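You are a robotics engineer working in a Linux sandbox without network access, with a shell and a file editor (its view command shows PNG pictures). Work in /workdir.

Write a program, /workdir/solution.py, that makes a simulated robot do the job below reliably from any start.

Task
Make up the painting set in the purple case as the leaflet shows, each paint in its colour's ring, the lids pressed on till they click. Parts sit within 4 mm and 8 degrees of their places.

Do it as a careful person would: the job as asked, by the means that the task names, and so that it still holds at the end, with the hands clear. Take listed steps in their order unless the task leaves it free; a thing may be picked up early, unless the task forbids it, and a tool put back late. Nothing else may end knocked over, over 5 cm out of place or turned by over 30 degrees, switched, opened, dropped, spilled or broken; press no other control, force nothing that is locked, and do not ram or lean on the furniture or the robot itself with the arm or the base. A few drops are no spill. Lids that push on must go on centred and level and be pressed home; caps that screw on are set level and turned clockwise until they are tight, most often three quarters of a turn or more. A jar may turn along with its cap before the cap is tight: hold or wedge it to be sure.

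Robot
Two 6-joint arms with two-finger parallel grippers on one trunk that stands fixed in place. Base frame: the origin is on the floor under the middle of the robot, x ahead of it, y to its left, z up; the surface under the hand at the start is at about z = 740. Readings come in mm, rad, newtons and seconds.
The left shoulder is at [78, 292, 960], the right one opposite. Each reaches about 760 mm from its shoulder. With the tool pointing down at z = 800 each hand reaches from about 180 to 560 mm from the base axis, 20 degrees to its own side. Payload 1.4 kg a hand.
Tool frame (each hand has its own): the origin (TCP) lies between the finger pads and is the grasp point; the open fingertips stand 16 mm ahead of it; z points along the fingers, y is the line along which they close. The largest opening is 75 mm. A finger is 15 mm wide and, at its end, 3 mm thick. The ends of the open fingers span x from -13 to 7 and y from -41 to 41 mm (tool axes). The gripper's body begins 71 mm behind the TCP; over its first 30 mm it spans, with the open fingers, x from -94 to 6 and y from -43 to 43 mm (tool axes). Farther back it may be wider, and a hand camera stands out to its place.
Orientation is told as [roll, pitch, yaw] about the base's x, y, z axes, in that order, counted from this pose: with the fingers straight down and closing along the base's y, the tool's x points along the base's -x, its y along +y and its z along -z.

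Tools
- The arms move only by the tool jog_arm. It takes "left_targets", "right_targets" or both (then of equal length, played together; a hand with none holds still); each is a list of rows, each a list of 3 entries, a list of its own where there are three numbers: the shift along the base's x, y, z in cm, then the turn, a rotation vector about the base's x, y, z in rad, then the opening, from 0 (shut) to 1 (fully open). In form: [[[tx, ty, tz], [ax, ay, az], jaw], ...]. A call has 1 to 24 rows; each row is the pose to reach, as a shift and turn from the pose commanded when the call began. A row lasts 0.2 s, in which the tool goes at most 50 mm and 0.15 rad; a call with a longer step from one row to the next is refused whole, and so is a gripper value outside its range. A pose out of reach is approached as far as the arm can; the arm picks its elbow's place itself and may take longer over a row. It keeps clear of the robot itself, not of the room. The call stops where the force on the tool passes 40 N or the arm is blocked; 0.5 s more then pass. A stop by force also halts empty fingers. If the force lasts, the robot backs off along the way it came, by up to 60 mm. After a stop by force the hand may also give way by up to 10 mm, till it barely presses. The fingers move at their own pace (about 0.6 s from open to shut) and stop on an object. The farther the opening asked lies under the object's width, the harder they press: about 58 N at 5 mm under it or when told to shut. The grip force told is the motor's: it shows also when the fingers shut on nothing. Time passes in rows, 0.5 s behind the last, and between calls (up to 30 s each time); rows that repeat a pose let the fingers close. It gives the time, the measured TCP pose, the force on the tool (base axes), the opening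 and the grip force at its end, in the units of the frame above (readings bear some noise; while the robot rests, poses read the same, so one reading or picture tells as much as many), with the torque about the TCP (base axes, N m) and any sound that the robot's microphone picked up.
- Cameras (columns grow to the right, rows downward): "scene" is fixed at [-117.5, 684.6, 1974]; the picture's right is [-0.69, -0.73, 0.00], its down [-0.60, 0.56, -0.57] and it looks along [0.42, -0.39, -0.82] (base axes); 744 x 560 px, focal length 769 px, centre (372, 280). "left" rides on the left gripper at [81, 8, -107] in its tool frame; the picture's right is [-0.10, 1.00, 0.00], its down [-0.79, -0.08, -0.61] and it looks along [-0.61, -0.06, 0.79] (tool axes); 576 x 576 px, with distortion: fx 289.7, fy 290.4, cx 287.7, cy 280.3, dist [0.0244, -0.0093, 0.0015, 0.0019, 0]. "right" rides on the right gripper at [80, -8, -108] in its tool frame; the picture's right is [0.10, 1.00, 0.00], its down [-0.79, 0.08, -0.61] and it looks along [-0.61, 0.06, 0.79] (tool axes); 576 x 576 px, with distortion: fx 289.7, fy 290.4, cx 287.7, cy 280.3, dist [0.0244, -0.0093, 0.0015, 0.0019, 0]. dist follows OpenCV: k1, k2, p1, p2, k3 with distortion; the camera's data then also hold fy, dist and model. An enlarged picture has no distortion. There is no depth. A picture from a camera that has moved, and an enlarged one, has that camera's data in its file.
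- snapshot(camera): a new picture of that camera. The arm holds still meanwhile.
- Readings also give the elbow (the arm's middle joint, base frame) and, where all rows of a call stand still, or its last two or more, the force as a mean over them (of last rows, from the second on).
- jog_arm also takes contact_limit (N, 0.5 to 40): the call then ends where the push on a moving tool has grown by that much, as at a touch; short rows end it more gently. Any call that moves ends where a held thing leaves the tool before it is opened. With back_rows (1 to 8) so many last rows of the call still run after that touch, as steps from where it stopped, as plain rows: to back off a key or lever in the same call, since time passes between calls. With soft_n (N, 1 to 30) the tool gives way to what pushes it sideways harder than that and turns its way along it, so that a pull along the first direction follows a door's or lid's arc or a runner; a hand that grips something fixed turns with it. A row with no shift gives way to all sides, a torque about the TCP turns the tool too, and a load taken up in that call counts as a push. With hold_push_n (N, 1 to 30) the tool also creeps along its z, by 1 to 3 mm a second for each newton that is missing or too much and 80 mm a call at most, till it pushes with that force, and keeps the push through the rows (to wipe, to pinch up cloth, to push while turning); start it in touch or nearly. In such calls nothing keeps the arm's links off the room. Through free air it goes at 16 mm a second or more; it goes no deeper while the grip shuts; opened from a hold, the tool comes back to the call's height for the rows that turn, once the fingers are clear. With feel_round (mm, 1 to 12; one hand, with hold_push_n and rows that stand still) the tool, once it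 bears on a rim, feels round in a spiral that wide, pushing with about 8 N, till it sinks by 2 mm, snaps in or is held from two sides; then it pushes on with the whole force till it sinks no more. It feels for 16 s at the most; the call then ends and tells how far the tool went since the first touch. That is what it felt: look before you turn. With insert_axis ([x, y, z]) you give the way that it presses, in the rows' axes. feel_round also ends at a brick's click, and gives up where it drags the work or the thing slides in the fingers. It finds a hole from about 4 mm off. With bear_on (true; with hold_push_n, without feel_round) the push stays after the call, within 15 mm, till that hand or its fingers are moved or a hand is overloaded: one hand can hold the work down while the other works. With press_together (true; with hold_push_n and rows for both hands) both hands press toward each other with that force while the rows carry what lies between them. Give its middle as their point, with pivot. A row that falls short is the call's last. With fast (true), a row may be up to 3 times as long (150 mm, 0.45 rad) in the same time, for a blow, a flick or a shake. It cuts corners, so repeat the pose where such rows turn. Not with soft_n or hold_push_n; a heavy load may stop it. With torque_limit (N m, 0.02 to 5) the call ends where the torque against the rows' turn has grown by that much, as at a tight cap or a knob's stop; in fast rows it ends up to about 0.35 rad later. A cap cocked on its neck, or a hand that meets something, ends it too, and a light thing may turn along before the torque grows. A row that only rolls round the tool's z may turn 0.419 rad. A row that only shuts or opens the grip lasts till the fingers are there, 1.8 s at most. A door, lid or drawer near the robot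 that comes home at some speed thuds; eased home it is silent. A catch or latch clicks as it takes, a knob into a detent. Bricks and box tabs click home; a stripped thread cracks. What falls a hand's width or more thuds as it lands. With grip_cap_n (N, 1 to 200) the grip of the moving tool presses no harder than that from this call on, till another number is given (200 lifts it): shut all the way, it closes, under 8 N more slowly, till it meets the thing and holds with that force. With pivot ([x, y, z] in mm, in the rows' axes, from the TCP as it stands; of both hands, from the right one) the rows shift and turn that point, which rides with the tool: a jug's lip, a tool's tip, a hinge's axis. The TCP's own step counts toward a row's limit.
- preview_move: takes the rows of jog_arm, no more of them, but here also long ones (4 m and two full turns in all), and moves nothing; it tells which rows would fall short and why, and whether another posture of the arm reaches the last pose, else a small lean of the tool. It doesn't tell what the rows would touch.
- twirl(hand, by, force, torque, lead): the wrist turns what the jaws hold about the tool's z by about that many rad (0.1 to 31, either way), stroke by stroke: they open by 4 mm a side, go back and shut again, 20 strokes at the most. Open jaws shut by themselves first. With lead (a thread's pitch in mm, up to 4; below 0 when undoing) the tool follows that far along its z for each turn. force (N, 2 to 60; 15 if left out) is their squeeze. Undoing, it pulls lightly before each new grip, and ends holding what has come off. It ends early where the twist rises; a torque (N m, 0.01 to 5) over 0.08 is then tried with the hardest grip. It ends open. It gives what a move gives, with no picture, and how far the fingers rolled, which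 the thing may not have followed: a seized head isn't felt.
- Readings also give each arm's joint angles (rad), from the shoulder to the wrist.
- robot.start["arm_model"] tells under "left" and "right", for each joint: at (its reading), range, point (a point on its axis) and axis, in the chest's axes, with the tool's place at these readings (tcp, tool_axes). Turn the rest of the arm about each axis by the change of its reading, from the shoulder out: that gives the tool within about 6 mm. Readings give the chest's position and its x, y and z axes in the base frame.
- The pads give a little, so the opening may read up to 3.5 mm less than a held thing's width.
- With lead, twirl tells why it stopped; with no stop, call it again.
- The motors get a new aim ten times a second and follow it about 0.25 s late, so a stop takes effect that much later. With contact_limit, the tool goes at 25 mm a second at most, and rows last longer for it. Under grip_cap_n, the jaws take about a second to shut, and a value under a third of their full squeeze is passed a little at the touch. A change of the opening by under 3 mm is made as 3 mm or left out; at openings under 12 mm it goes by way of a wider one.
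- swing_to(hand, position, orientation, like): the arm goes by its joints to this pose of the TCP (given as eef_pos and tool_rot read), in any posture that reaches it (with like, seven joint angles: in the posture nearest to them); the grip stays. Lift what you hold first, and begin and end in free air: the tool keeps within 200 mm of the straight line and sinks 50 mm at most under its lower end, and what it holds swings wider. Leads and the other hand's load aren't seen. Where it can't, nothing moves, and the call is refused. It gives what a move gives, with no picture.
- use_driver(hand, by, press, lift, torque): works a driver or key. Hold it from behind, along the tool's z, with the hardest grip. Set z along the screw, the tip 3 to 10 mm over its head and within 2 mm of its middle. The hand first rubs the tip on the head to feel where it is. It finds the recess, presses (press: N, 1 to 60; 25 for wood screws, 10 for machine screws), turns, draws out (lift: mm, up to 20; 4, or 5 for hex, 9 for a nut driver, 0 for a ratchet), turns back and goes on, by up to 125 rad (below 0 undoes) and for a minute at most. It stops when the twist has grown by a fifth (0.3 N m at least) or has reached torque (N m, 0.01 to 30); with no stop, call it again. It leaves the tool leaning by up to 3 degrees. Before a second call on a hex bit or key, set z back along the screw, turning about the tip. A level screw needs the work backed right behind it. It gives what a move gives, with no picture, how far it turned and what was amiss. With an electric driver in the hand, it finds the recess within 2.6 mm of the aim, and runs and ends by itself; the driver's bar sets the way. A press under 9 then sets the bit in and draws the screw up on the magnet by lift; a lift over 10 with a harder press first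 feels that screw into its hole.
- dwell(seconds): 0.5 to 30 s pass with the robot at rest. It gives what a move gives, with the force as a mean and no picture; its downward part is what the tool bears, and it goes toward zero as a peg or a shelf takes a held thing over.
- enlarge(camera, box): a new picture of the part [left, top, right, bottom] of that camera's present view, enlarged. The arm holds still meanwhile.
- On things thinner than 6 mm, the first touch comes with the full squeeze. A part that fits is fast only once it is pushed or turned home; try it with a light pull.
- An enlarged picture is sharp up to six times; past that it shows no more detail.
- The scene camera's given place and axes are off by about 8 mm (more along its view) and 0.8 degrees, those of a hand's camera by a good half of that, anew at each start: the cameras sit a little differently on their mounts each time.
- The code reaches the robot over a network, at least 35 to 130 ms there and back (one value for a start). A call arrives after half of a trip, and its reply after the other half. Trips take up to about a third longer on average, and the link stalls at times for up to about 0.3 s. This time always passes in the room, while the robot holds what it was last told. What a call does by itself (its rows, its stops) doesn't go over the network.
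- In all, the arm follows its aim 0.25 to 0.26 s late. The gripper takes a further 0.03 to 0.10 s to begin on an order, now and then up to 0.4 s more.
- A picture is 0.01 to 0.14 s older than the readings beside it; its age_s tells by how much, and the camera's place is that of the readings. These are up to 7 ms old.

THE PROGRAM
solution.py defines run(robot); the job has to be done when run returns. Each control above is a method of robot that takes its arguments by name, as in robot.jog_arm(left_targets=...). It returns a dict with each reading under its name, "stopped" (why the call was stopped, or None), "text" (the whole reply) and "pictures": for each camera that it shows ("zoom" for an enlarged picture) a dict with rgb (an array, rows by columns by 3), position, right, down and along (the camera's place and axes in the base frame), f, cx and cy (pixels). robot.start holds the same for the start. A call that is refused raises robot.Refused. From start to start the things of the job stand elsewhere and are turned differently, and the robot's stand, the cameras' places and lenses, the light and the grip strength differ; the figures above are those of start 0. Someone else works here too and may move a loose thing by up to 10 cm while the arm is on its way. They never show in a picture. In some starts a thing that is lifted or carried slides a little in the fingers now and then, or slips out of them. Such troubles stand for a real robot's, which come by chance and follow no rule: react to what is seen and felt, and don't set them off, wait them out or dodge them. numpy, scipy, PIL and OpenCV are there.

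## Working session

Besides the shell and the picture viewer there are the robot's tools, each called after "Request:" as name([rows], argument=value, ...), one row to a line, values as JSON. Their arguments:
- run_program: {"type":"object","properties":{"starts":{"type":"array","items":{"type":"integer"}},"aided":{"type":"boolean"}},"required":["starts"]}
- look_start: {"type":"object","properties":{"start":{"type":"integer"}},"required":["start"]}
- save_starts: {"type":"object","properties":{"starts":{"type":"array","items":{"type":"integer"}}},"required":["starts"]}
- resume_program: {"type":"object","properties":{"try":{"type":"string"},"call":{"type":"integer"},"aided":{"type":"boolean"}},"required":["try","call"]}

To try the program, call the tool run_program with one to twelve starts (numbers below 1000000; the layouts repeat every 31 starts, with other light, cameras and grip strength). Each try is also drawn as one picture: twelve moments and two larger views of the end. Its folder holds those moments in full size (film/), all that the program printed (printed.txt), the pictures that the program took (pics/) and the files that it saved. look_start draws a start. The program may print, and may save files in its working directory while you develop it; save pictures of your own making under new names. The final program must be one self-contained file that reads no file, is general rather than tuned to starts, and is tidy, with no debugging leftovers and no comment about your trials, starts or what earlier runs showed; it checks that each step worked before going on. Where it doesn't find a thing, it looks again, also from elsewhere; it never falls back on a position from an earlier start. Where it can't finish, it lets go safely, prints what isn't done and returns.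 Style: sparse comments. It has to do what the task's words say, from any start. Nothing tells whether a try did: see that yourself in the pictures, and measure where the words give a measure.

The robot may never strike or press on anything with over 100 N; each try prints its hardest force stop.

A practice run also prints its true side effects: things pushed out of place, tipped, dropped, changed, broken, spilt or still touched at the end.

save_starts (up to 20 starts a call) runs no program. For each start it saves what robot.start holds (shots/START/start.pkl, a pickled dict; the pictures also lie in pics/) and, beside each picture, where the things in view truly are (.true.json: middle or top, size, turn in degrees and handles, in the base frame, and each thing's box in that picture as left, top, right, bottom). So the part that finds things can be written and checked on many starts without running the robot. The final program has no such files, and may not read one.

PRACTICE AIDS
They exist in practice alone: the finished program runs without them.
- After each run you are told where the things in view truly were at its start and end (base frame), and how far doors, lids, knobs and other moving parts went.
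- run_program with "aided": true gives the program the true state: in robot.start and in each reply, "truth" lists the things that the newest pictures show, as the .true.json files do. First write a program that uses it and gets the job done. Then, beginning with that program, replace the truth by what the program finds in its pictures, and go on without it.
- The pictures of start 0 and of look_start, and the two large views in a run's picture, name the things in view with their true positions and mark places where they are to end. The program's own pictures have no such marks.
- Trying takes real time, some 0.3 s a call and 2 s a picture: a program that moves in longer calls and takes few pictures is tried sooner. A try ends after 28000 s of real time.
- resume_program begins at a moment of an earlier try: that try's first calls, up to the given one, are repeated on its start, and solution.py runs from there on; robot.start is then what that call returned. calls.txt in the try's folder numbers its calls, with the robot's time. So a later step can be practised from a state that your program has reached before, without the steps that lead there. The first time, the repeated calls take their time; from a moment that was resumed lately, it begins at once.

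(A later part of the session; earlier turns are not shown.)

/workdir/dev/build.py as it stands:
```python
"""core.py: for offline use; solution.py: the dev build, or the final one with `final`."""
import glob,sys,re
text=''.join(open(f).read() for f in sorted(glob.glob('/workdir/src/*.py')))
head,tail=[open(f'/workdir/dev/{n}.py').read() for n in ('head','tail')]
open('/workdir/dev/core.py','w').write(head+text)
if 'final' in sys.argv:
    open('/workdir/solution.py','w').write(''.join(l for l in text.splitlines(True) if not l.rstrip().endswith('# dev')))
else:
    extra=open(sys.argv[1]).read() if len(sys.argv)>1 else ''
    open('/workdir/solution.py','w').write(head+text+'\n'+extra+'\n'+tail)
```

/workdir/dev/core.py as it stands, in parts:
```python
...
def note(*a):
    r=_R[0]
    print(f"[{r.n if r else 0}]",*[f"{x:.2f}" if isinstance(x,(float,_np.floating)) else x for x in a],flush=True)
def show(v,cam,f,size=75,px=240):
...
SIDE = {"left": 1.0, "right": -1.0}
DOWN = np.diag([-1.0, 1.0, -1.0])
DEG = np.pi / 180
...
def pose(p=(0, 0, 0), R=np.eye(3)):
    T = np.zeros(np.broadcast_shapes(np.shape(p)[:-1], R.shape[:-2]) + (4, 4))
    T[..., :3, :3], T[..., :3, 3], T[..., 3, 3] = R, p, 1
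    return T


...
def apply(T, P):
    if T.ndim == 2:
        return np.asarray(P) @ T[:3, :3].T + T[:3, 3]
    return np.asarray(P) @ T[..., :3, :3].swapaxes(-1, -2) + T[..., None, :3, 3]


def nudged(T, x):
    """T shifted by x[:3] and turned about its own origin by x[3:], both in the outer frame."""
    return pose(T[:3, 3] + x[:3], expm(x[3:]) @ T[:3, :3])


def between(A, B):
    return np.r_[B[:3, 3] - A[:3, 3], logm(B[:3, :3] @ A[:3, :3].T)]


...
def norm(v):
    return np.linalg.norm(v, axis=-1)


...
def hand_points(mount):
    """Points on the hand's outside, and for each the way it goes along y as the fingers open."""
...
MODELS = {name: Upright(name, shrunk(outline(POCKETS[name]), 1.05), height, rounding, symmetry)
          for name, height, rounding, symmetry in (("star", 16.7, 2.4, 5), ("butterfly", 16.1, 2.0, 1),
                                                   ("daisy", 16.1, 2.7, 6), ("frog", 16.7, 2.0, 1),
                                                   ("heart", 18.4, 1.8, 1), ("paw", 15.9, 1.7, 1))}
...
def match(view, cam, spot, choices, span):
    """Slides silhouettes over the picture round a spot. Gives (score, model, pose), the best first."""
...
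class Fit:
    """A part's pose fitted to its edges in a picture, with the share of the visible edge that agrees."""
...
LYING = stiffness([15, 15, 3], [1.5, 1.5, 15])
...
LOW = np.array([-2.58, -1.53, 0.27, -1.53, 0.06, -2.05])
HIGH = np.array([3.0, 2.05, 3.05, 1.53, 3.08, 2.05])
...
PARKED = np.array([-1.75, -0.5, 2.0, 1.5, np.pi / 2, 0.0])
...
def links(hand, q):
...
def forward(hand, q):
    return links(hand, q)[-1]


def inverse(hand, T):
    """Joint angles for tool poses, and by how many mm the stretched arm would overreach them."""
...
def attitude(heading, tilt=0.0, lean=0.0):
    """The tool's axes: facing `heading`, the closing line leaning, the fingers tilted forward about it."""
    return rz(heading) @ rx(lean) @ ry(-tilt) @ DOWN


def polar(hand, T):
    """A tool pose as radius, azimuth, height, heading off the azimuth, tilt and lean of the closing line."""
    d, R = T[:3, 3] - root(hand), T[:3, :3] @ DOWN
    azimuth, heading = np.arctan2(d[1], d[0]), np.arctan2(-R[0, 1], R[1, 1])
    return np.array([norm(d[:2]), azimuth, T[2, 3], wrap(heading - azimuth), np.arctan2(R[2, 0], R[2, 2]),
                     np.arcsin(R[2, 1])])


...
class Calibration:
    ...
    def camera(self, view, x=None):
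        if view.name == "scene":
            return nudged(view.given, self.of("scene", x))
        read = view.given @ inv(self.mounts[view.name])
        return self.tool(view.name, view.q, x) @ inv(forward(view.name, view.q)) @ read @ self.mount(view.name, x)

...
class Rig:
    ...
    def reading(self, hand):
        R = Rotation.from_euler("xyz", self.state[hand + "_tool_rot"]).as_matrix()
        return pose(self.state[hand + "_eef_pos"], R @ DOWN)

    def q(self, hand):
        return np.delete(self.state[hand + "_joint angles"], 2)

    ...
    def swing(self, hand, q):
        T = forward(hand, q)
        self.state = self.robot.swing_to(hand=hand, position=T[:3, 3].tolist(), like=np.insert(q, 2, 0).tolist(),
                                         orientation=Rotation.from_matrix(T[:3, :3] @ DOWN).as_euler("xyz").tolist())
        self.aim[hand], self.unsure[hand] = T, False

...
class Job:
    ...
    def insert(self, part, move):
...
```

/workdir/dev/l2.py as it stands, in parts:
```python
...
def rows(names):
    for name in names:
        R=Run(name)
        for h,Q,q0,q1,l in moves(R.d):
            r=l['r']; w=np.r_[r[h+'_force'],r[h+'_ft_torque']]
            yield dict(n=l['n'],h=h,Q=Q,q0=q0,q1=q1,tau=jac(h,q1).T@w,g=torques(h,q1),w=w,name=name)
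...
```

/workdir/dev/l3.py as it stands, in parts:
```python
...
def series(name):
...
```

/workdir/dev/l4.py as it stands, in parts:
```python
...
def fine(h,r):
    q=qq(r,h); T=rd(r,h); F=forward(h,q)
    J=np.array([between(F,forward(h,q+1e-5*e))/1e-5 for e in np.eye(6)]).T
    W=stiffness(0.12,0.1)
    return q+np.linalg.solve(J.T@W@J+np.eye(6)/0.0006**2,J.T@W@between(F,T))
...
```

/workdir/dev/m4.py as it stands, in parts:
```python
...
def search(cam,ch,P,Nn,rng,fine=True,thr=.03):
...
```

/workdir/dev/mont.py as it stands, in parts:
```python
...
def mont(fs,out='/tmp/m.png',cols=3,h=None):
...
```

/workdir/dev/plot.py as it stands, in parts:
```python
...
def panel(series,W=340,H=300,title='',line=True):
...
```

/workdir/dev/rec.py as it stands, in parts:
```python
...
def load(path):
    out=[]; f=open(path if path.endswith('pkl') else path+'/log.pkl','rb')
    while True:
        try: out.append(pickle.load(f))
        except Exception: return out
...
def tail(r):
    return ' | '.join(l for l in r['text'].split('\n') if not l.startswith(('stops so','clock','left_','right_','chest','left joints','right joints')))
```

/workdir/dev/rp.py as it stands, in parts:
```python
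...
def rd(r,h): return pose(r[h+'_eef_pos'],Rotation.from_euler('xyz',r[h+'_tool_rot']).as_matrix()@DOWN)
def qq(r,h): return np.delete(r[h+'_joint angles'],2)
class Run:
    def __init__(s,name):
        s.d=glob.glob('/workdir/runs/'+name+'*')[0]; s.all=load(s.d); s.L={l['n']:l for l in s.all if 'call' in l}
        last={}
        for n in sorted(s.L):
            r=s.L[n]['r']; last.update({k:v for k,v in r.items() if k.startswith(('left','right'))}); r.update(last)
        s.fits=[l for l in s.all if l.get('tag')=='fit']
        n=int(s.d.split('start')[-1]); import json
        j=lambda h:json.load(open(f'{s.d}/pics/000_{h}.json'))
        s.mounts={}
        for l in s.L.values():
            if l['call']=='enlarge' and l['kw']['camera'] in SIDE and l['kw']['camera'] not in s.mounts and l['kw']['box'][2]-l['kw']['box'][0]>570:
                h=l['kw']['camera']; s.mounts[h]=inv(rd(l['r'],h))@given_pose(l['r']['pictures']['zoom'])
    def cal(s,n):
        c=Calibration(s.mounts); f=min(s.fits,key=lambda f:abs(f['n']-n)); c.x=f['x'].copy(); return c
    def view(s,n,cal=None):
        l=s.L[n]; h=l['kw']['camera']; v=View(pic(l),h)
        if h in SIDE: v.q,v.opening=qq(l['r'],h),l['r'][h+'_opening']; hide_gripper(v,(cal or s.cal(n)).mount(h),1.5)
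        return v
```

```bash
cd /workdir && cat > dev/cl.py <<'E'
"""cl.py RUN a b : the calls"""
import sys; sys.path.insert(0,'/workdir/dev')
from rp import *
R=Run(sys.argv[1])
for n in range(int(sys.argv[2]),int(sys.argv[3])+1):
    if n not in R.L: break
    l=R.L[n]; kw=dict(l['kw']); r=l['r']
    if l['call']=='enlarge': print(n,'enlarge',kw['camera']); continue
    h=kw.get('hand') or ('left' if 'left_targets' in kw else 'right'); rows=kw.pop(h+'_targets',None)
    kw.pop('like',0); kw.pop('orientation',0); kw.pop('hand',0)
    if 'position' in kw: kw['position']=np.round(kw['position'],1).tolist()
    print(n,l['call'][:5],h[0],rows and f"{len(rows)}r {np.array(rows[-1][0])*10} jaw{rows[-1][2]*75:.0f}",kw or '','|',r[h+'_eef_pos'],r[h+'_force'],r[h+'_opening'],f"t{r['clock']}",tail(r)[:110])
E
python3 dev/cl.py 015_start22 126 140; python3 dev/cl.py 015_start12 158 165;  python3 dev/cl.py 015_start12 70 73; python3 dev/cl.py 015_start6 205 212; python3 dev/cl.py 015_start6 269 275
```

```text
126 enlarge right
127 jog_a r 7r [ -3.6  -1.5 -28. ] jaw0  | [360.2, -159.0, 785.6] [-0.1, -0.1, -0.6] 28.9 t264.2 
128 jog_a r 2r [0. 0. 0.] jaw0 {'hold_push_n': 12, 'insert_axis': [0, 0, -1], 'feel_round': 4} | [361.1, -156.6, 774.9] [-1.9, -0.8, 9.4] 28.9 t282.3 the right tool went since the first touch: [-0.1, 0.3, 0.4]
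129 enlarge right
130 jog_a r 1r [0. 0. 0.] jaw37  | [361.6, -156.3, 775.3] [-0.1, 0.0, 1.0] 36.6 t283.2 stopped in row 1 (right hand): the force on the tool passed its limit at 40 N (the readings are from after the
131 jog_a r 5r [ 1.3 -0.3 42.6] jaw37  | [361.9, -156.5, 812.3] [-1.0, -0.4, -2.1] 36.6 t284.9 
132 swing r None {'position': [362.9, -156.6, 817.9]} | [361.7, -156.9, 815.2] [0.4, 0.0, -0.4] 36.6 t285.7 
133 enlarge right
134 jog_a r 11r [ 208.7 -274.     1.8] jaw50  | [569.5, -429.5, 816.7] [-9.2, 1.4, 0.0] 50.0 t288.7 
135 enlarge right
136 jog_a r 24r [10.8  3.4  1.2] jaw50  | [583.1, -434.1, 804.2] [-9.6, 1.7, -0.3] 50.0 t291.9 stopped in row 10 (right hand): the force on the tool passed its limit at 40 N (the readings are from after th
137 jog_a r 1r [0. 0. 0.] jaw75  | [558.6, -430.5, 769.5] [-22.9, 4.1, -4.6] 74.7 t292.9 
138 jog_a r 9r [-121.8 -126.8   18.1] jaw50  | [555.7, -429.8, 761.4] [8.4, -1.2, -0.9] 71.0 t293.9 stopped in row 2 (right hand): the force on the tool passed its limit at 40 N (the readings are from after the
139 jog_a r 1r [0. 0. 0.] jaw75  | [559.1, -431.3, 770.7] [9.5, -1.8, -1.5] 74.7 t294.7 
140 jog_a r 15r [-294.8    9.5   48.5] jaw50  | [267.7, -423.7, 821.7] [3.1, -1.2, 0.6] 50.0 t299.1 
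158 jog_a r 6r [  1.   -0.7 -23.6] jaw0  | [436.0, -9.7, 803.6] [-0.2, 0.5, 0.7] 34.4 t329.8 
159 jog_a r 2r [0. 0. 0.] jaw0 {'hold_push_n': 25, 'insert_axis': [0, 0, -1], 'feel_round': 4} | [433.8, -9.5, 792.6] [3.1, 0.6, 2.8] 34.4 t346.2 the right tool went since the first touch: [-1.1, -1.7, -8.3] | heard: snap | stopped in row 2 (right hand): i
160 enlarge right
161 jog_a r 8r [0. 0. 0.] jaw0 {'hold_push_n': 30, 'insert_axis': [0, 0, -1]} | [434.3, -8.7, 787.4] [-2.2, -3.4, 18.6] 34.4 t348.5 
162 jog_a r 1r [0. 0. 0.] jaw42  | [437.7, -7.4, 780.9] [1.4, 1.1, 0.7] 44.6 t349.5 stopped in row 1 (right hand): the force on the tool passed its limit at 40 N (the readings are from after the
163 jog_a r 5r [ 1.2 -0.5 43.4] jaw42  | [437.2, -8.6, 815.7] [-0.9, -0.7, -2.1] 41.9 t351.1 
164 swing r None {'position': [438.9, -7.9, 824.3]} | [437.5, -8.6, 819.6] [0.1, 0.3, -0.9] 41.9 t351.9 
165 enlarge right
70 jog_a l 2r [0. 0. 0.] jaw0 {'hold_push_n': 12, 'insert_axis': [0, 0, -1], 'feel_round': 4} | [375.0, -97.9, 776.0] [-4.5, 1.6, 11.2] 39.4 t154.8 the left tool went since the first touch: [-0.2, 0.1, 1.0]
71 enlarge left
72 jog_a l 1r [0. 0. 0.] jaw47  | [375.7, -100.1, 778.7] [-0.3, 0.2, 0.3] 46.2 t156.6 left hand out of reach, approached as far as the arm can: row 1 (row 1: the arm can't take that pose from this
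73 jog_a l 5r [ 1.5 -0.  43.6] jaw47  | [376.1, -88.7, 784.0] [0.7, -2.0, -0.2] 46.5 t158.2 
205 enlarge left
206 jog_a l 6r [ -2.5  -2.3 -26. ] jaw0  | [478.3, 131.2, 799.0] [0.4, -0.1, 0.1] 34.7 t414.2 
207 jog_a l 2r [0. 0. 0.] jaw0 {'hold_push_n': 25, 'insert_axis': [0, 0, -1], 'feel_round': 4} | [479.1, 132.6, 786.8] [-1.3, -1.5, 10.8] 34.7 t433.0 the left tool went since the first touch: [-0.3, 0.0, -0.2]
208 enlarge left
209 jog_a l 8r [0. 0. 0.] jaw0 {'hold_push_n': 30, 'insert_axis': [0, 0, -1]} | [479.3, 132.0, 782.4] [-7.2, 2.0, 24.4] 34.7 t435.2 heard: snap
210 jog_a l 1r [0. 0. 0.] jaw42  | [483.4, 130.2, 770.4] [-3.5, -0.7, 19.0] 41.7 t436.2 
211 jog_a l 4r [ 5.2 -1.5 31.2] jaw42  | [483.7, 130.8, 773.4] [4.1, -3.6, 8.5] 41.7 t437.6 
212 swing l None {'position': [484.5, 130.5, 813.6]} | [479.9, 130.9, 804.3] [-4.7, 1.7, -1.5] 41.7 t438.4 
269 jog_a r 2r [0. 0. 0.] jaw0 {'hold_push_n': 25, 'insert_axis': [0, 0, -1], 'feel_round': 4} | [480.1, -30.5, 796.0] [-7.6, -5.7, 10.0] 33.6 t566.3 the right tool went since the first touch: [-0.4, 0.6, 0.4]
270 enlarge right
271 jog_a r 8r [0. 0. 0.] jaw0 {'hold_push_n': 30, 'insert_axis': [0, 0, -1]} | [481.5, -31.1, 793.8] [-7.4, -5.2, 22.6] 33.6 t568.6 
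272 jog_a r 1r [0. 0. 0.] jaw42  | [487.1, -28.3, 774.3] [3.4, 2.1, 0.7] 41.7 t569.4 stopped in row 1 (right hand): the force on the tool passed its limit at 40 N (the readings are from after the
273 jog_a r 5r [ 1.5 -0.2 43.7] jaw42  | [486.3, -31.0, 809.8] [-7.2, -4.1, -0.3] 41.7 t571.0 
274 swing r None {'position': [488.6, -28.5, 818.0]} | [486.8, -29.5, 813.6] [0.7, -0.1, 0.1] 41.7 t571.8 
275 enlarge right
```

```bash
cd /workdir && python3 - <<'E'
import sys; sys.path.insert(0,'/workdir/dev')
from rp import *
np.set_printoptions(precision=2)
R=Run('015_start22'); h='right'
A=pose(R.L[132]['kw']['position'],Rotation.from_euler('xyz',R.L[132]['kw']['orientation']).as_matrix()@DOWN)
t=R.L[134]['kw']['right_targets'][-1]; A=nudged(A,np.r_[np.array(t[0])*10,t[1]])
for t in R.L[136]['kw']['right_targets'][:14]:
    T=nudged(A,np.r_[np.array(t[0])*10,t[1]]); print(T[:3,3].round(),*inverse(h,T))
for n in (134,136,137,138): print(n,qq(R.L[n]['r'],h),R.L[n]['r']['right_tool_rot'])
E
cat > dev/l7.py <<'E'
import sys; sys.path.insert(0,'/workdir/dev')
from l3 import *; from l4 import fine
import l3
np.set_printoptions(precision=2)
def jac(h,q):
    F=forward(h,q); return np.array([between(F,forward(h,q+1e-5*e))/1e-5 for e in np.eye(6)]).T
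for name in ('016_start6','016_start12','016_start22','012_start6','012_start21','011_start30'):
    R=Run(name); X=[];Y=[]
    for s in series(name):
        r=R.L[s['n']]['r']; h=s['h']; q=fine(h,r)
        if q[2]<0.9: continue
        J=jac(h,q); J[:3]/=1000
        X.append(q-s['c'][-1]); Y.append(J.T@np.r_[r[h+'_force'],r[h+'_ft_torque']])
    X,Y=np.array(X),np.array(Y)
    print(name,len(X),'kp',np.array([np.polyfit(X[:,j],Y[:,j],1)[0] for j in range(6)]),'corr',np.array([np.corrcoef(X[:,j],Y[:,j])[0,1] for j in range(6)]),'xsd',X.std(0)*1000)
    if name.startswith('012'):
        for x,y in zip(X,Y):
            if abs(x[1])>0.035: print('    ',x*1000,y,y/x)
E
python3 dev/l7.py | head -50
```

```text
[ 572. -431.  820.] [-0.16  1.12  0.75  1.19  1.58 -1.52] 16.662802295743802
[ 572. -430.  819.] [-0.16  1.16  0.68  1.23  1.58 -1.43] 12.538532324755636
[ 572. -430.  819.] [-0.17  1.22  0.56  1.28  1.58 -1.29] 6.7367338324010575
[ 572. -430.  819.] [-0.17  1.3   0.39  1.37  1.58 -1.17] 1.4797874902812964
[ 562. -428.  809.] [-0.17  1.38  0.28  1.45  1.58 -1.07] 0.09132033551247787
[ 554. -426.  803.] [-0.18  1.39  0.27  1.46  1.58 -0.94] 0.057385913916277786
[ 550. -425.  803.] [-0.18  1.39  0.27  1.45  1.58 -0.81] 0.05738591391639147
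[ 547. -424.  803.] [-0.19  1.39  0.27  1.45  1.58 -0.68] 0.05738591391639147
[ 544. -423.  802.] [-0.2   1.39  0.27  1.45  1.58 -0.55] 0.05738591391639147
[ 542. -422.  802.] [-0.21  1.39  0.27  1.45  1.58 -0.42] 0.05738591391639147
[ 541. -421.  802.] [-0.22  1.39  0.27  1.44  1.58 -0.29] 0.05738591391650516
[ 540. -420.  803.] [-0.23  1.39  0.27  1.44  1.58 -0.17] 0.05738591391650516
[ 540. -420.  803.] [-0.24  1.39  0.27  1.44  1.58 -0.04] 0.057385913916277786
[ 541. -419.  803.] [-0.25  1.39  0.27  1.44  1.58  0.09] 0.057385913916277786
134 [-0.16  1.1   0.8   1.16  1.59 -1.55] [-0.075, 0.014, 1.391]
136 [-0.18  1.28  0.5   1.16  1.63 -0.67] [-0.171, -0.122, 0.489]
137 [-0.18  1.32  0.55  1.18  1.63 -0.67] [-0.099, -0.033, 0.487]
138 [-0.18  1.34  0.54  1.19  1.63 -0.67] [-0.087, -0.019, 0.485]
016_start6 131 kp [20.72 19.18 17.76  0.67  3.18  4.7 ] corr [0.24 0.22 0.11 0.01 0.12 0.26] xsd [2.91 5.84 5.81 5.14 3.79 3.81]
016_start12 131 kp [13.14 46.74  6.48  7.2   3.46  4.84] corr [0.12 0.58 0.03 0.05 0.14 0.23] xsd [2.31 6.21 4.63 4.11 4.11 3.14]
016_start22 131 kp [34.6  24.31  8.66 10.91  0.96  5.88] corr [0.34 0.29 0.05 0.07 0.04 0.24] xsd [2.82 6.72 5.62 4.78 4.98 3.69]
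012_start6 68 kp [22.59 55.66 60.8  -1.18 11.53 10.43] corr [ 0.2   0.68  0.47 -0.02  0.42  0.4 ] xsd [ 3.38 16.44 11.32 15.44  5.78  5.63]
     [  2.6  -41.15 -16.03  44.22   2.12  -8.43] [ 0.32 -3.95 -1.85  0.02  0.13 -0.04] [124.24  96.01 115.57   0.48  62.26   4.66]
     [  3.01 -57.72 -18.    61.34   5.62 -10.31] [ 0.63 -4.68 -2.2   0.02  0.09 -0.04] [209.13  81.1  122.18   0.38  16.44   4.06]
     [  3.38 -64.89 -27.24  73.99  12.49 -18.47] [ 0.21 -5.   -1.43  1.02  0.34 -0.22] [63.32 77.08 52.47 13.75 26.84 11.78]
     [  3.75 -67.93 -32.26  22.25  35.49 -17.47] [-0.5  -4.16 -0.93  1.03  0.66 -0.35] [-132.68   61.26   28.83   46.25   18.71   19.97]
012_start21 177 kp [31.56 66.37 75.33 10.11 11.12  6.99] corr [0.33 0.9  0.56 0.28 0.33 0.25] xsd [ 3.18 19.75  8.5  22.71  4.02  4.26]
     [ -1.27 -36.01 -19.92  51.44  -3.76  -2.63] [ 0.04 -2.59 -0.14  1.22 -0.21 -0.17] [-35.16  71.91   6.91  23.76  56.61  65.77]
     [ -1.87 -55.24 -23.55  73.41  -5.32  -3.53] [-0.12 -4.48 -2.14  0.23 -0.28  0.  ] [63.92 81.06 90.88  3.2  53.34 -1.15]
     [  0.   -54.89 -17.77  67.76  -0.24   0.02] [-0.08 -4.08 -1.34  0.7  -0.33 -0.09] [-203126.97      74.29      75.5       10.39    1384.93   -4495.51]
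     [ -1.22 -82.46 -21.38  99.42  -3.5   -1.92] [-0.73 -5.6  -1.09  1.46 -0.2  -0.17] [597.81  67.86  50.86  14.72  56.    88.14]
     [ -2.46 -42.31 -17.93  46.76  -5.85  -5.19] [-0.22 -3.04 -1.59  0.14 -0.2   0.06] [ 90.98  71.79  88.84   3.06  34.94 -10.74]
     [ -1.81 -62.11 -23.96  70.6   -6.34  -5.03] [-0.41 -5.1  -2.41  0.44 -0.23 -0.01] [225.91  82.16 100.73   6.2   36.05   1.09]
     [ -4.38 -82.16 -28.89  95.22 -12.75  -8.09] [-0.79 -5.41 -1.64  1.27 -0.13 -0.11] [180.27  65.9   56.88  13.39  10.32  13.21]
     [  -8.7  -101.62  -33.48  119.8   -24.45  -14.03] [-0.56 -7.29 -2.35  1.56 -0.43 -0.24] [64.38 71.77 70.05 13.   17.4  17.14]
     [ -4.74 -47.57 -18.66  55.1   -6.51  -3.12] [-0.35 -4.1  -2.5   0.02 -0.18 -0.  ] [ 73.15  86.15 133.84   0.29  27.09   1.55]
     [ -6.26 -69.42 -26.17  82.7   -9.81  -6.81] [-0.7  -5.29 -2.68  0.47 -0.2  -0.  ] [111.89  76.23 102.35   5.7   20.81   0.36]
     [ -8.75 -91.85 -30.16 109.16 -15.77  -8.07] [-0.79 -6.7  -2.71  1.14 -0.4  -0.12] [90.4  72.9  89.91 10.44 25.52 15.31]
     [  -9.24 -115.24  -34.45  136.04  -18.89   -7.95] [-1.01 -8.04 -2.95  1.59 -0.51 -0.19] [109.05  69.8   85.61  11.7   26.96  23.79]
011_start30 35 kp [-6.33 60.24 85.68  5.16  4.69 15.41] corr [-0.06  0.82  0.58  0.1   0.14  0.46] xsd [ 3.11 18.7   7.55 14.92  3.76  3.13]
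```

```bash
cd /workdir && python3 dev/cl.py 015_start12 102 108; python3 dev/cl.py 015_start12 134 137; python3 dev/cl.py 015_start22 101 110; python3 - <<'E'
import sys; sys.path.insert(0,'/workdir/dev')
from rp import *
ims=[]
for name,ns in (('015_start12',(107,136)),('015_start22',(105,107,109,141))):
    R=Run(name)
    for n in ns:
        while 'zoom' not in R.L[n]['r']['pictures']: n-=1
        im=pic(R.L[n])['rgb'].copy(); cv2.putText(im,f'{name[-2:]} {n}',(5,25),0,.9,(255,255,0),2); ims.append(im)
mont(ims,cols=3,h=500)
for d in glob.glob('/workdir/runs/015*'):
    K=[l for l in load(d) if l.get('tag')=='keep']; print(d,len(K),K and K[0]['text'][:600])
E
```

```text
102 enlarge left
103 jog_a l 10r [ 21.1 321.5 114.1] jaw75  | [328.1, 294.9, 930.5] [-1.0, -2.1, -1.6] 74.4 t214.6 
104 swing l None {'position': [37.9, 421.9, 1024.8]} | [38.3, 422.4, 1023.1] [1.0, 1.1, -0.9] 74.4 t216.6 
105 swing r None {'position': [325.4, -306.6, 934.3]} | [326.1, -307.5, 936.5] [1.2, 0.7, 1.9] 75.0 t218.4 
106 jog_a r 14r [ 227.9 -147.1 -116.5] jaw50  | [558.7, -450.9, 821.7] [-1.0, 1.0, -0.2] 49.9 t221.9 
107 enlarge right
108 jog_a r 1r [0. 0. 0.] jaw75  | [552.4, -451.4, 816.7] [-5.7, 1.3, 0.6] 75.0 t223.4 
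134 enlarge right
135 jog_a r 11r [  -9.5 -362.8   -1.4] jaw50  | [426.9, -372.6, 816.4] [3.9, -0.6, -0.6] 49.9 t288.3 
136 enlarge right
137 jog_a r 1r [0. 0. 0.] jaw75  | [426.5, -372.6, 816.1] [1.6, 0.1, 0.0] 75.0 t289.8 
101 jog_a l 14r [-136.3  280.2  114. ] jaw75  | [311.0, 300.5, 926.7] [-2.8, 0.2, -2.5] 74.4 t217.6 
102 swing l None {'position': [37.9, 421.9, 1024.8]} | [39.8, 422.7, 1022.6] [1.7, 2.2, 1.3] 74.4 t219.4 
103 swing r None {'position': [315.7, -294.1, 933.2]} | [317.1, -293.7, 935.6] [-1.6, -0.2, 1.0] 74.7 t221.4 
104 jog_a r 10r [ 226.8  -66.5 -116.6] jaw50  | [540.3, -360.0, 816.1] [-10.7, 1.9, -0.5] 49.6 t224.0 
105 enlarge right
106 jog_a r 10r [25.9 -0.9 10.3] jaw50  | [567.2, -362.8, 823.4] [6.6, -0.6, 1.4] 49.6 t227.0 
107 enlarge right
108 jog_a r 6r [-16.1   1.9  -7.8] jaw50  | [551.3, -357.6, 816.7] [10.3, -0.3, -0.2] 49.6 t229.1 
109 enlarge right
110 jog_a r 3r [ -2.   -3.6 -20.2] jaw43  | [551.8, -361.8, 802.7] [2.3, -0.6, 1.0] 42.5 t230.6 
/workdir/runs/015_start12 60 right hand would fall short: row 1, 2, 4, 5, 6 (row 1: the arm would meet the robot's body; short by 18.0 mm and 0.192 rad; no clear posture reaches the last pose from here)
/workdir/runs/015_start11 0 []
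/workdir/runs/015_start6 0 []
/workdir/runs/015_start22 60 right hand would fall short: row 1, 2, 6 (row 1: the arm would meet the robot's body; short by 44.0 mm and 0.07 rad; no clear posture reaches the last pose from here)
```

View /tmp/m.png

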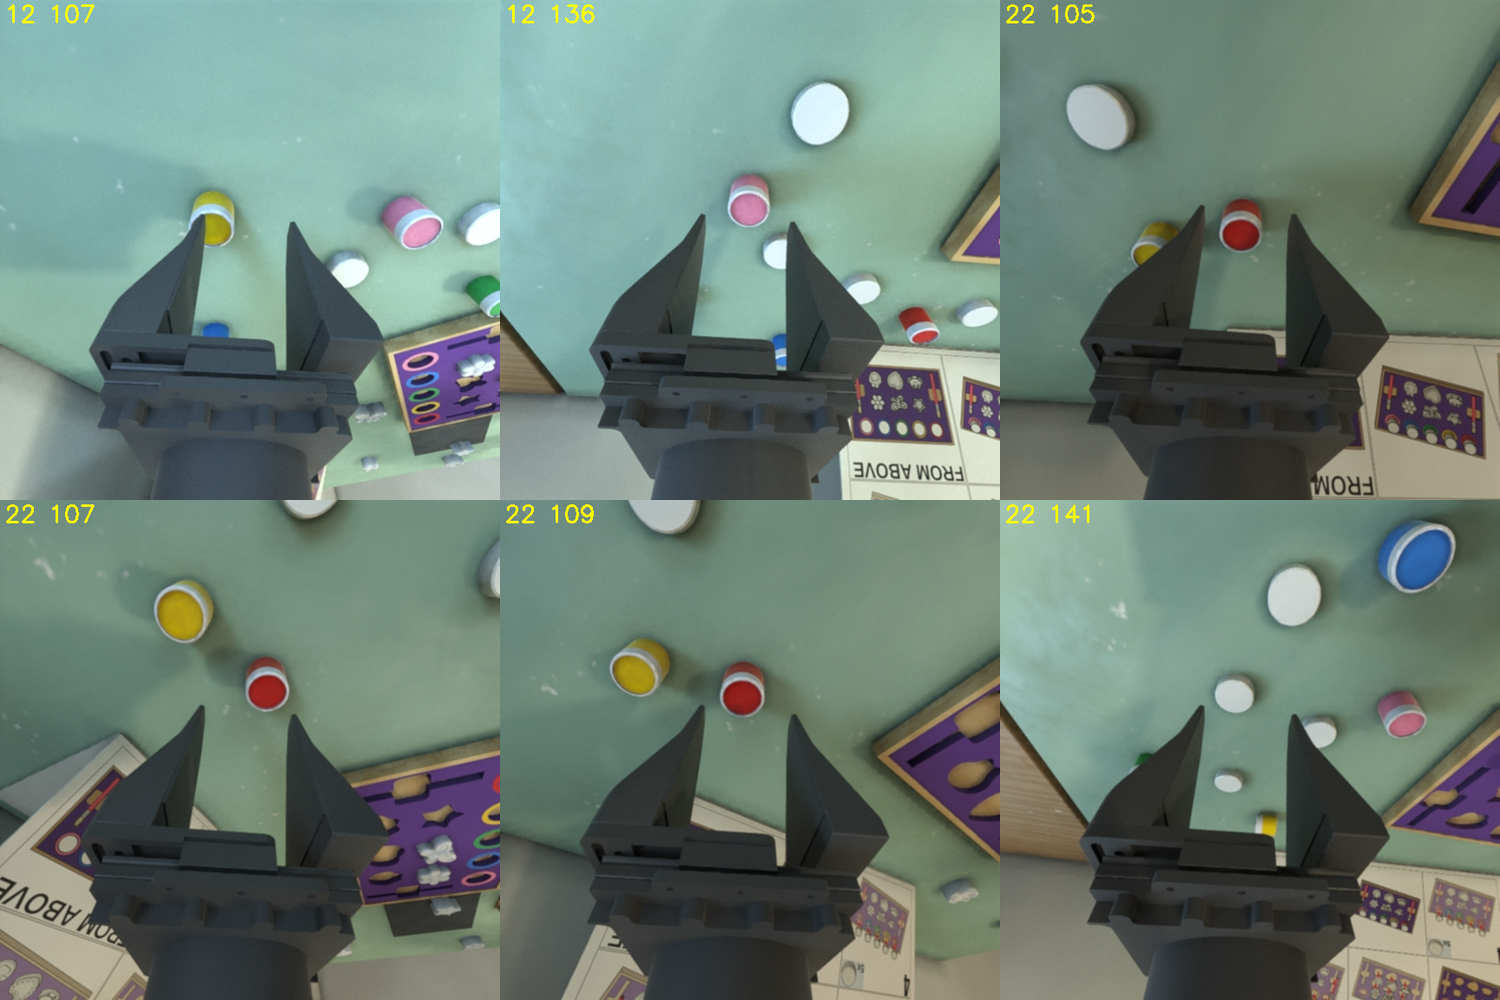

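```bash
cd /workdir && cat > dev/d1.py <<'E'
import sys; sys.path.insert(0,'/workdir/dev')
from rp import *
for name,n,m,xy in (('015_start12',107,'yellow',(558.5,-431.1)),('015_start12',136,'pink',(426.7,-360.3)),('015_start22',105,'red',(553.9,-360.1)),('015_start22',107,'red',(575,-363.7)),('015_start22',109,'red',(561,-358)),('015_start22',141,'lid',(274.3,-415.5))):
    R=Run(name); cal=R.cal(n); v=R.view(n,cal); cam=cal.camera(v); M=MODELS[m]
    print(name,n,'light',v.light,'age',R.L[n]['r']['pictures']['zoom'].get('age_s'),'cam vs reading',between(rd(R.L[n]['r'],'right')@cal.mounts['right'],v.given)[:3])
    for score,model,T in match(v,cam,np.r_[xy,740],[(M,0)],22):
        f=Fit(v,cam,M,T,LYING); print('  ',score,T[:3,3],f.pose[:3,3],round(f.share,2),f.shown); show(v,cam,f)
mont(core._IMS,cols=3,h=400)
E
python3 dev/d1.py
```

```text
015_start12 107 light 5.482703 age 0.033 cam vs reading [-1.3 -0.5 -2. ]
   -178.05886840820312 [ 588.7 -421.8  740. ] [ 585.6 -435.4  760.5] 0.78 0.7740112994350282
015_start12 136 light 5.4612036 age 0.037 cam vs reading [ 0.4 -0.8 -0.1]
   -409.09002685546875 [ 428.  -362.2  740. ] [ 427.8 -361.8  741.1] 0.89 1.0
015_start22 105 light 5.1454616 age 0.026 cam vs reading [-0.5  0.1 -0.2]
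   773.8568725585938 [ 580.5 -364.   740. ] [ 571.7 -364.   751.9] 0.76 1.0
015_start22 107 light 5.209821 age 0.044 cam vs reading [0.4 0.8 0.3]
   800.2117919921875 [ 560.  -358.2  740. ] [ 561.  -359.4  741.6] 0.86 1.0
015_start22 109 light 5.1795936 age 0.037 cam vs reading [-0.  -0.4 -0.1]
   877.5111083984375 [ 560.7 -363.1  740. ] [ 559.9 -362.7  742.3] 0.8 1.0
015_start22 141 light 5.2853303 age 0.035 cam vs reading [ 0.9 -0.6  0.5]
   236.21511840820312 [ 290.4 -429.5  740. ] [ 308.1 -431.2  714.2] 0.83 1.0
```

View /tmp/m.png

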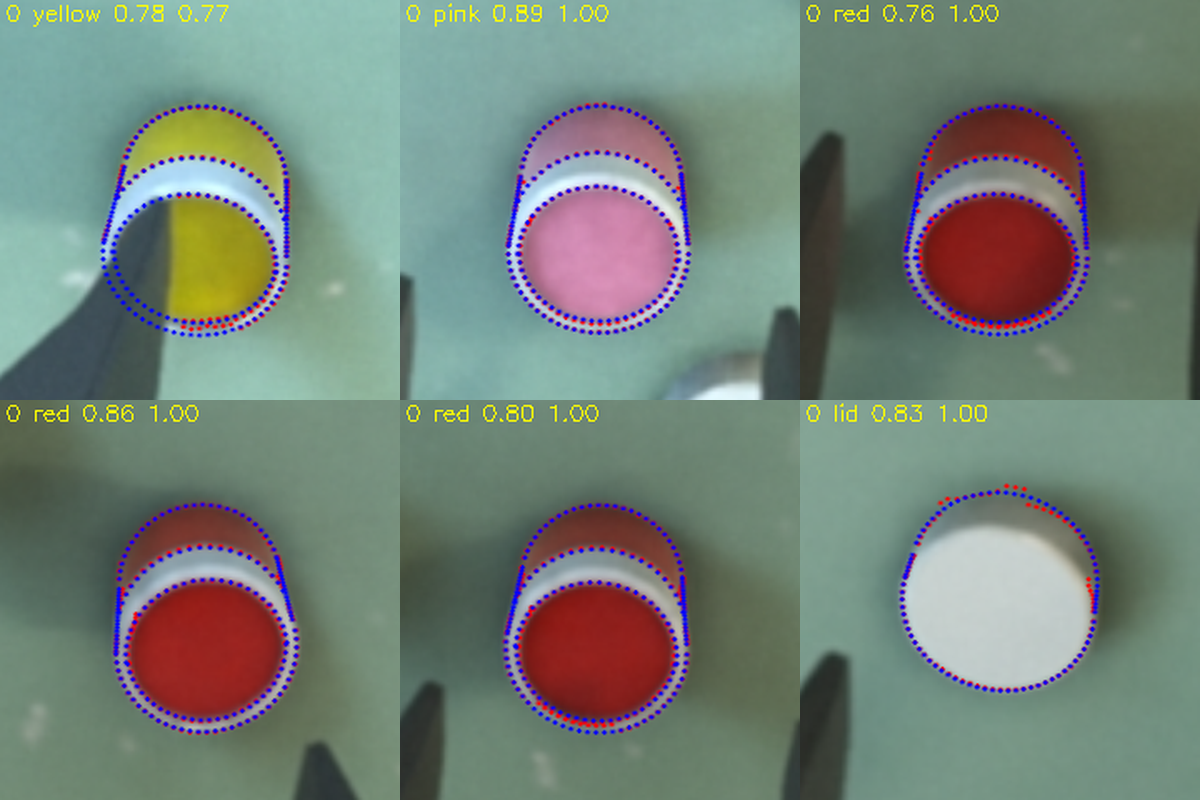

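```bash
cd /workdir && cut -c1-170 runs/013_start6/printed.txt | head -30; echo; cut -c1-170 runs/014_start6/printed.txt | head -18; python3 - <<'E'
import sys; sys.path.insert(0,'/workdir/dev')
from rp import *
np.set_printoptions(precision=2)
for name,n0,n,h in (('015_start22',103,104,'right'),('015_start12',105,106,'right')):
    R=Run(name); A=pose(R.L[n0]['kw']['position'],Rotation.from_euler('xyz',R.L[n0]['kw']['orientation']).as_matrix()@DOWN)
    Q=np.array([inverse(h,nudged(A,np.r_[np.array(t[0])*10,t[1]]))[0] for t in R.L[n]['kw']['right_targets']])
    print(np.diff(Q,axis=0)[-5:],'\nlag',Q[-1]-qq(R.L[n]['r'],h),Q[-1],R.L[n]['r']['clock']-R.L[n0]['r']['clock'],len(Q))
E
```

```text
[0.323, 1.169, 0.0, 0.691, 0.86, 1.063, -0.965] 81.5
0.025 [581.9 192.1 864.7]
0.048 [581.8 191.9 867.9]
0.038 [583.8 190.9 867.2]
[0.325, 1.176, 0.0, 0.693, 0.869, 1.063, -0.965] 82.9
0.051 [579.4 192.6 859.9]
[0.326, 1.176, 0.0, 0.693, 0.869, 1.063, -0.965] 85.5
0.04 [579.5 192.4 860. ]
taken

0.25 took 3.2
   err [-0.2  2.1 -0. ] [ 0.  -0.1  0.1] 207 off [-0.2 -0.9  1. ] moved [1.2 0.  0.4]
   err [-0.3  1.9  0.1] [ 0.  -0.1  0.1] 207 off [-0.1 -0.8  1. ] moved [1.2 0.1 0.2]
   err [-0.2  1.8  0.2] [ 0.  -0.1  0.1] 207 off [-0.1 -0.9  1. ] moved [1.2 0.2 0.2]
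0.25 took 3.4
   err [-0.7 -0.9 -0.2] [ 0.1 -0.1 -0.3] 394 off [ 1. -0. -0.] moved [-0.6  0.2  0.1]
   err [-0.7 -0.9 -0.2] [ 0.  -0.1 -0.3] 394 off [ 1.   0.1 -0. ] moved [-0.6  0.2  0.1]
   err [-0.8 -0.9 -0.2] [ 0.  -0.1 -0.3] 392 off [ 1.   0.2 -0. ] moved [-0.5  0.1  0.1]
0.25 took 3.8
   err [-1.4 -1.5  0.8] [-0.   0.  -0.2] 333 off [-2.2  0.2  1.2] moved [ 1.1 -0.   0.3]
   err [-1.4 -1.5  0.7] [-0.   0.  -0.2] 333 off [-2.1  0.3  1.3] moved [ 1.  -0.   0.3]
   err [-1.4 -1.5  0.8] [ 0.   0.  -0.2] 333 off [-2.1  0.3  1.3] moved [ 1.  -0.   0.3]
0.25 took 2.4
   err [ 0.1  0.5 -0.6] [-0.2 -0.2 -0. ] 541 off [-2.5  2.6  0.1] moved [-0.1  0.3  0.3]
   err [ 0.2  0.6 -0.4] [-0.1 -0.1 -0. ] 541 off [-2.9  2.4  0.4] moved [-0.1  0.3 -0.1]
   err [ 0.2  0.5 -0.4] [-0.1 -0.1 -0. ] 540 off [-2.9  2.3  0.4] moved [-0.1  0.4 -0.1]
0.15 took 2.2
   err [-0.6 -0.4  0.4] [ 0.  -0.1 -0.2] 205 off [ 0.4 -0.3  0.4] moved [ 0.8 -0.1  0. ]
[[-0.01  0.15 -0.2   0.07  0.   -0.02]
 [-0.01  0.14 -0.2   0.08  0.   -0.01]
 [-0.01  0.13 -0.2   0.09  0.   -0.01]
 [-0.    0.08 -0.13  0.06  0.   -0.01]
 [-0.    0.03 -0.04  0.02  0.   -0.  ]] 
lag [ 0.    0.02 -0.03  0.02  0.   -0.  ] [-0.11  1.13  0.73  1.2   1.59 -0.11] 2.5999999999999943 10
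[[-0.01  0.08 -0.1   0.03  0.01 -0.08]
 [-0.01  0.15 -0.21  0.08  0.02 -0.15]
 [-0.01  0.14 -0.21  0.08  0.02 -0.12]
 [-0.    0.09 -0.14  0.06  0.01 -0.07]
 [-0.    0.03 -0.05  0.02  0.   -0.02]] 
lag [-0.01  0.    0.01  0.01  0.   -0.01] [-0.23  1.16  0.67  1.24  1.56 -1.19] 3.5 14
```

```bash
cd /workdir && cat > dev/k1.py <<'E'
import sys,re; sys.path.insert(0,'/workdir/dev')
from rp import *; from plot import panel
R=Run('015_start12'); K=[l for l in R.all if l.get('tag')=='keep']; h='right'
rows=[]
import collections; why=collections.Counter()
for l in K:
    m=re.search(r'short: row ([\d, ]+) \(row \d+: ([^;]*)',l['text']); bad=[int(x) for x in m[1].split(',')] if m else []
    if m: why[m[2]]+=1
    for i,T in enumerate(l['Ts']): rows.append((T,i+1 in bad,i==0 or i not in bad))
print(why,len(rows),sum(r[1] for r in rows))
mount=R.mounts[h]; P,side=hand_points(mount); P=P+side[:,None]*[0,37,0]
ims=[]
feat={'tcp':lambda T:T[:3,3],'cam':lambda T:(T@mount)[:3,3],'wrist':lambda T:links(h,inverse(h,T)[0])[4][:3,3],'minx':lambda T:apply(T,P)[apply(T,P)[:,0].argmin()],'near':lambda T:apply(T,P)[norm(apply(T,P)[:,:2]).argmin()]}
for k,f in feat.items():
    ims.append(panel([np.array([f(T)[[1,0]] for T,b,c in rows if b==want and c]).T for want in (True,False)],W=520,H=380,title=k,line=False))
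ims.append(panel([np.array([feat['near'](T)[[0,2]] for T,b,c in rows if b==want and c]).T for want in (True,False)],W=520,H=380,title='xz',line=False))
mont(ims,cols=3)
E
python3 dev/k1.py
```

```text
Counter({"the arm would meet the robot's body": 50, 'joint 6 at its end (1 is at the shoulder)': 10}) 360 253
```

View /tmp/m.png

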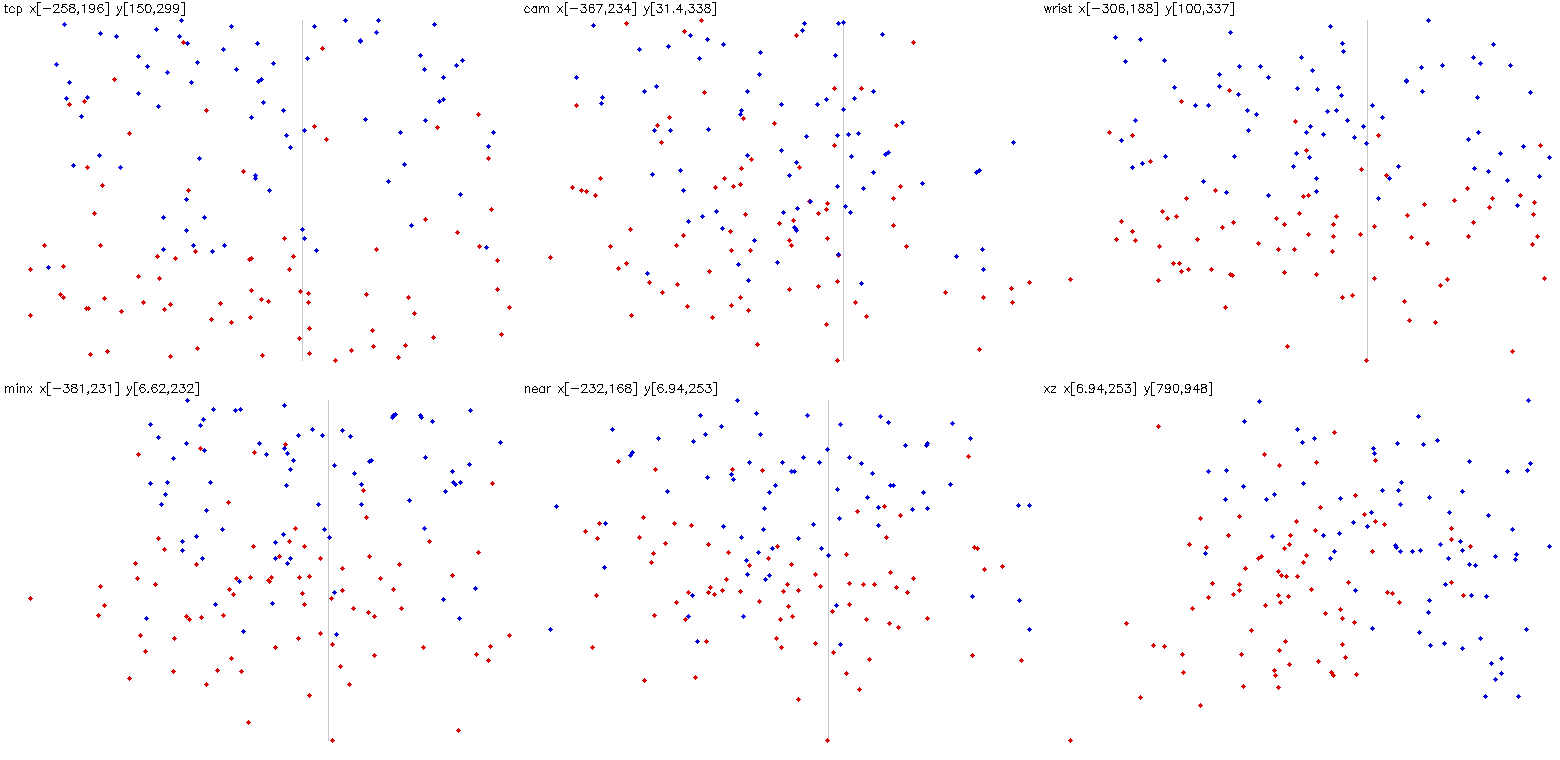

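```bash
cd /workdir && cat > dev/k1.py <<'E'
import sys,re; sys.path.insert(0,'/workdir/dev')
from rp import *; from plot import panel
R=Run('015_start12'); K=[l for l in R.all if l.get('tag')=='keep']; h='right'
rows=[]
for l in K:
    m=re.search(r'short: row ([\d, ]+) \(row \d+: ([^;]*)',l['text']); bad=[int(x) for x in m[1].split(',')] if m else []
    for i,T in enumerate(l['Ts']):
        if i+1 not in bad: rows.append((T,False))
        elif i+1==bad[0] and 'body' in m[2]: rows.append((T,True))
        elif i and i not in bad and abs(polar(h,T)[3]-polar(h,l['Ts'][i-1])[3])<2.2: rows.append((T,True))
mount=R.mounts[h]; P,side=hand_points(mount); P=P+side[:,None]*[0,37,0]
Ts=np.array([r[0] for r in rows]); bad=np.array([r[1] for r in rows]); print(len(bad),bad.sum())
from scipy.optimize import differential_evolution as de
def margin(x):
    out=[]
    for c,r in ((x[0:3],x[3]),(x[4:7],x[7]),([-44,0,-166],x[8])):
        Q=apply(Ts,np.array([c],float))[:,0]; out.append(norm(np.maximum(Q[:,[0,2]]-[100,x[9]],0))-r)
    return np.min(out,0)
for seed in range(3):
    r=de(lambda x:np.minimum(np.log1p(np.exp(np.clip(margin(x)*np.where(bad,1,-1)/2,-30,30))),5).sum(),[(30,110),(-20,20),(-150,-60),(0,90),(-60,10),(-1,1),(-120,10),(0,130),(0,130),(820,1100)],seed=seed,maxiter=120,tol=1e-3)
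    m=margin(r.x); print(r.x,r.fun,((m<0)!=bad).sum())
W=apply(Ts,np.array([[-44,0,-166.],[-44,0,-90],[0,0,0]]))
ims=[panel([W[bad==w][:,k][:,[0,2]].T for w in (True,False)],W=520,H=380,line=False) for k in range(3)]
mont(ims,cols=3)
E
python3 dev/k1.py
```

```text
173 66
[ 110.    15.5 -149.2   77.2  -45.7    1.   -42.3  128.    20.   820. ] 21.943699734248277 8
[ 110.    17.9 -150.    77.9  -45.7    1.   -42.   128.    64.6  820. ] 21.943946309236857 8
[  47.   -13.9 -144.1   22.4  -15.8    1.    10.   107.6  123.9  899.2] 32.593355780453095 10
```

View /tmp/m.png

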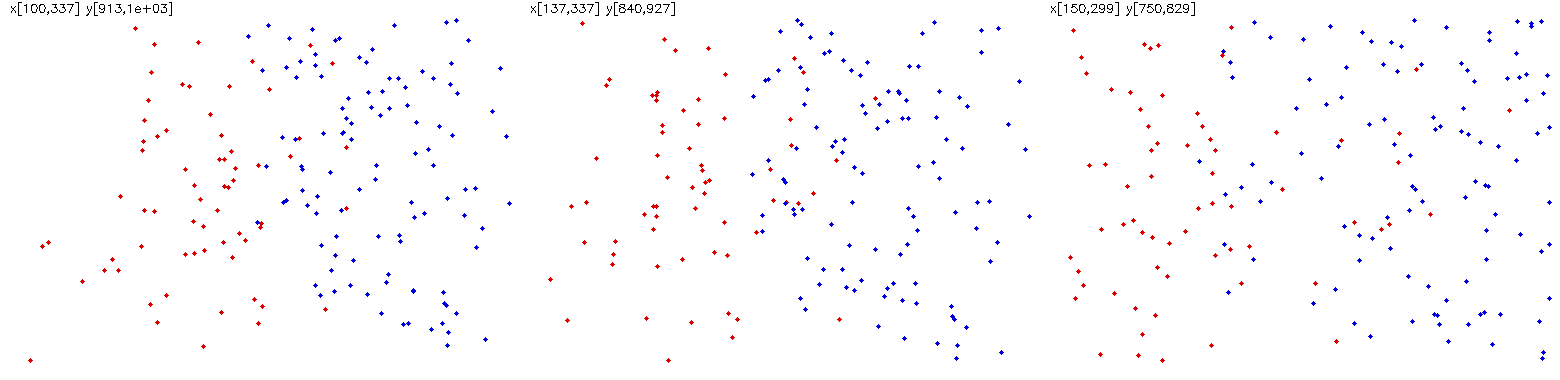

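```bash
cd /workdir && cat > dev/e4.py <<'E'
def _run(self):
    rig=self.rig; rng=np.random.default_rng(int(abs(rig.reading('left')[0,3])*10))
    for hand in SIDE: rig.swing(hand, PARKED)
    h='right' if rng.random()<2 else 'left'
    rig.swing(h,inverse(h,pose((380,-150,860),attitude(0.4)))[0]); k=0
    while k<110:
        tilt=rng.choice([0,0,0,10,19,27,40]); T=pose((270+tilt*1.5,rng.uniform(-520,200),rng.choice([752,756,765,775,790,810,840,880])),attitude(rng.uniform(-130,160)*DEG,tilt*DEG))
        Ts=np.array([pose((-6*i,0,0))@T for i in range(24)]); q,sp=inverse(h,Ts)
        ok=(sp>3)&(q>LOW+.02).all(1)&(q<HIGH-.02).all(1)
        if not ok[:14].all(): continue
        xs=[between(rig.aim[h],T) for T in Ts]; k+=1
        r=rig.robot.preview_move(right_targets=[[(x[:3]/10).tolist(),x[3:].tolist(),0.6] for x in xs])
        rig.robot.note(tag='keep',Ts=Ts,text=r['text'],ok=ok)
Job.run=_run
E
python3 dev/build.py dev/e4.py
```

```text
(no output)
```

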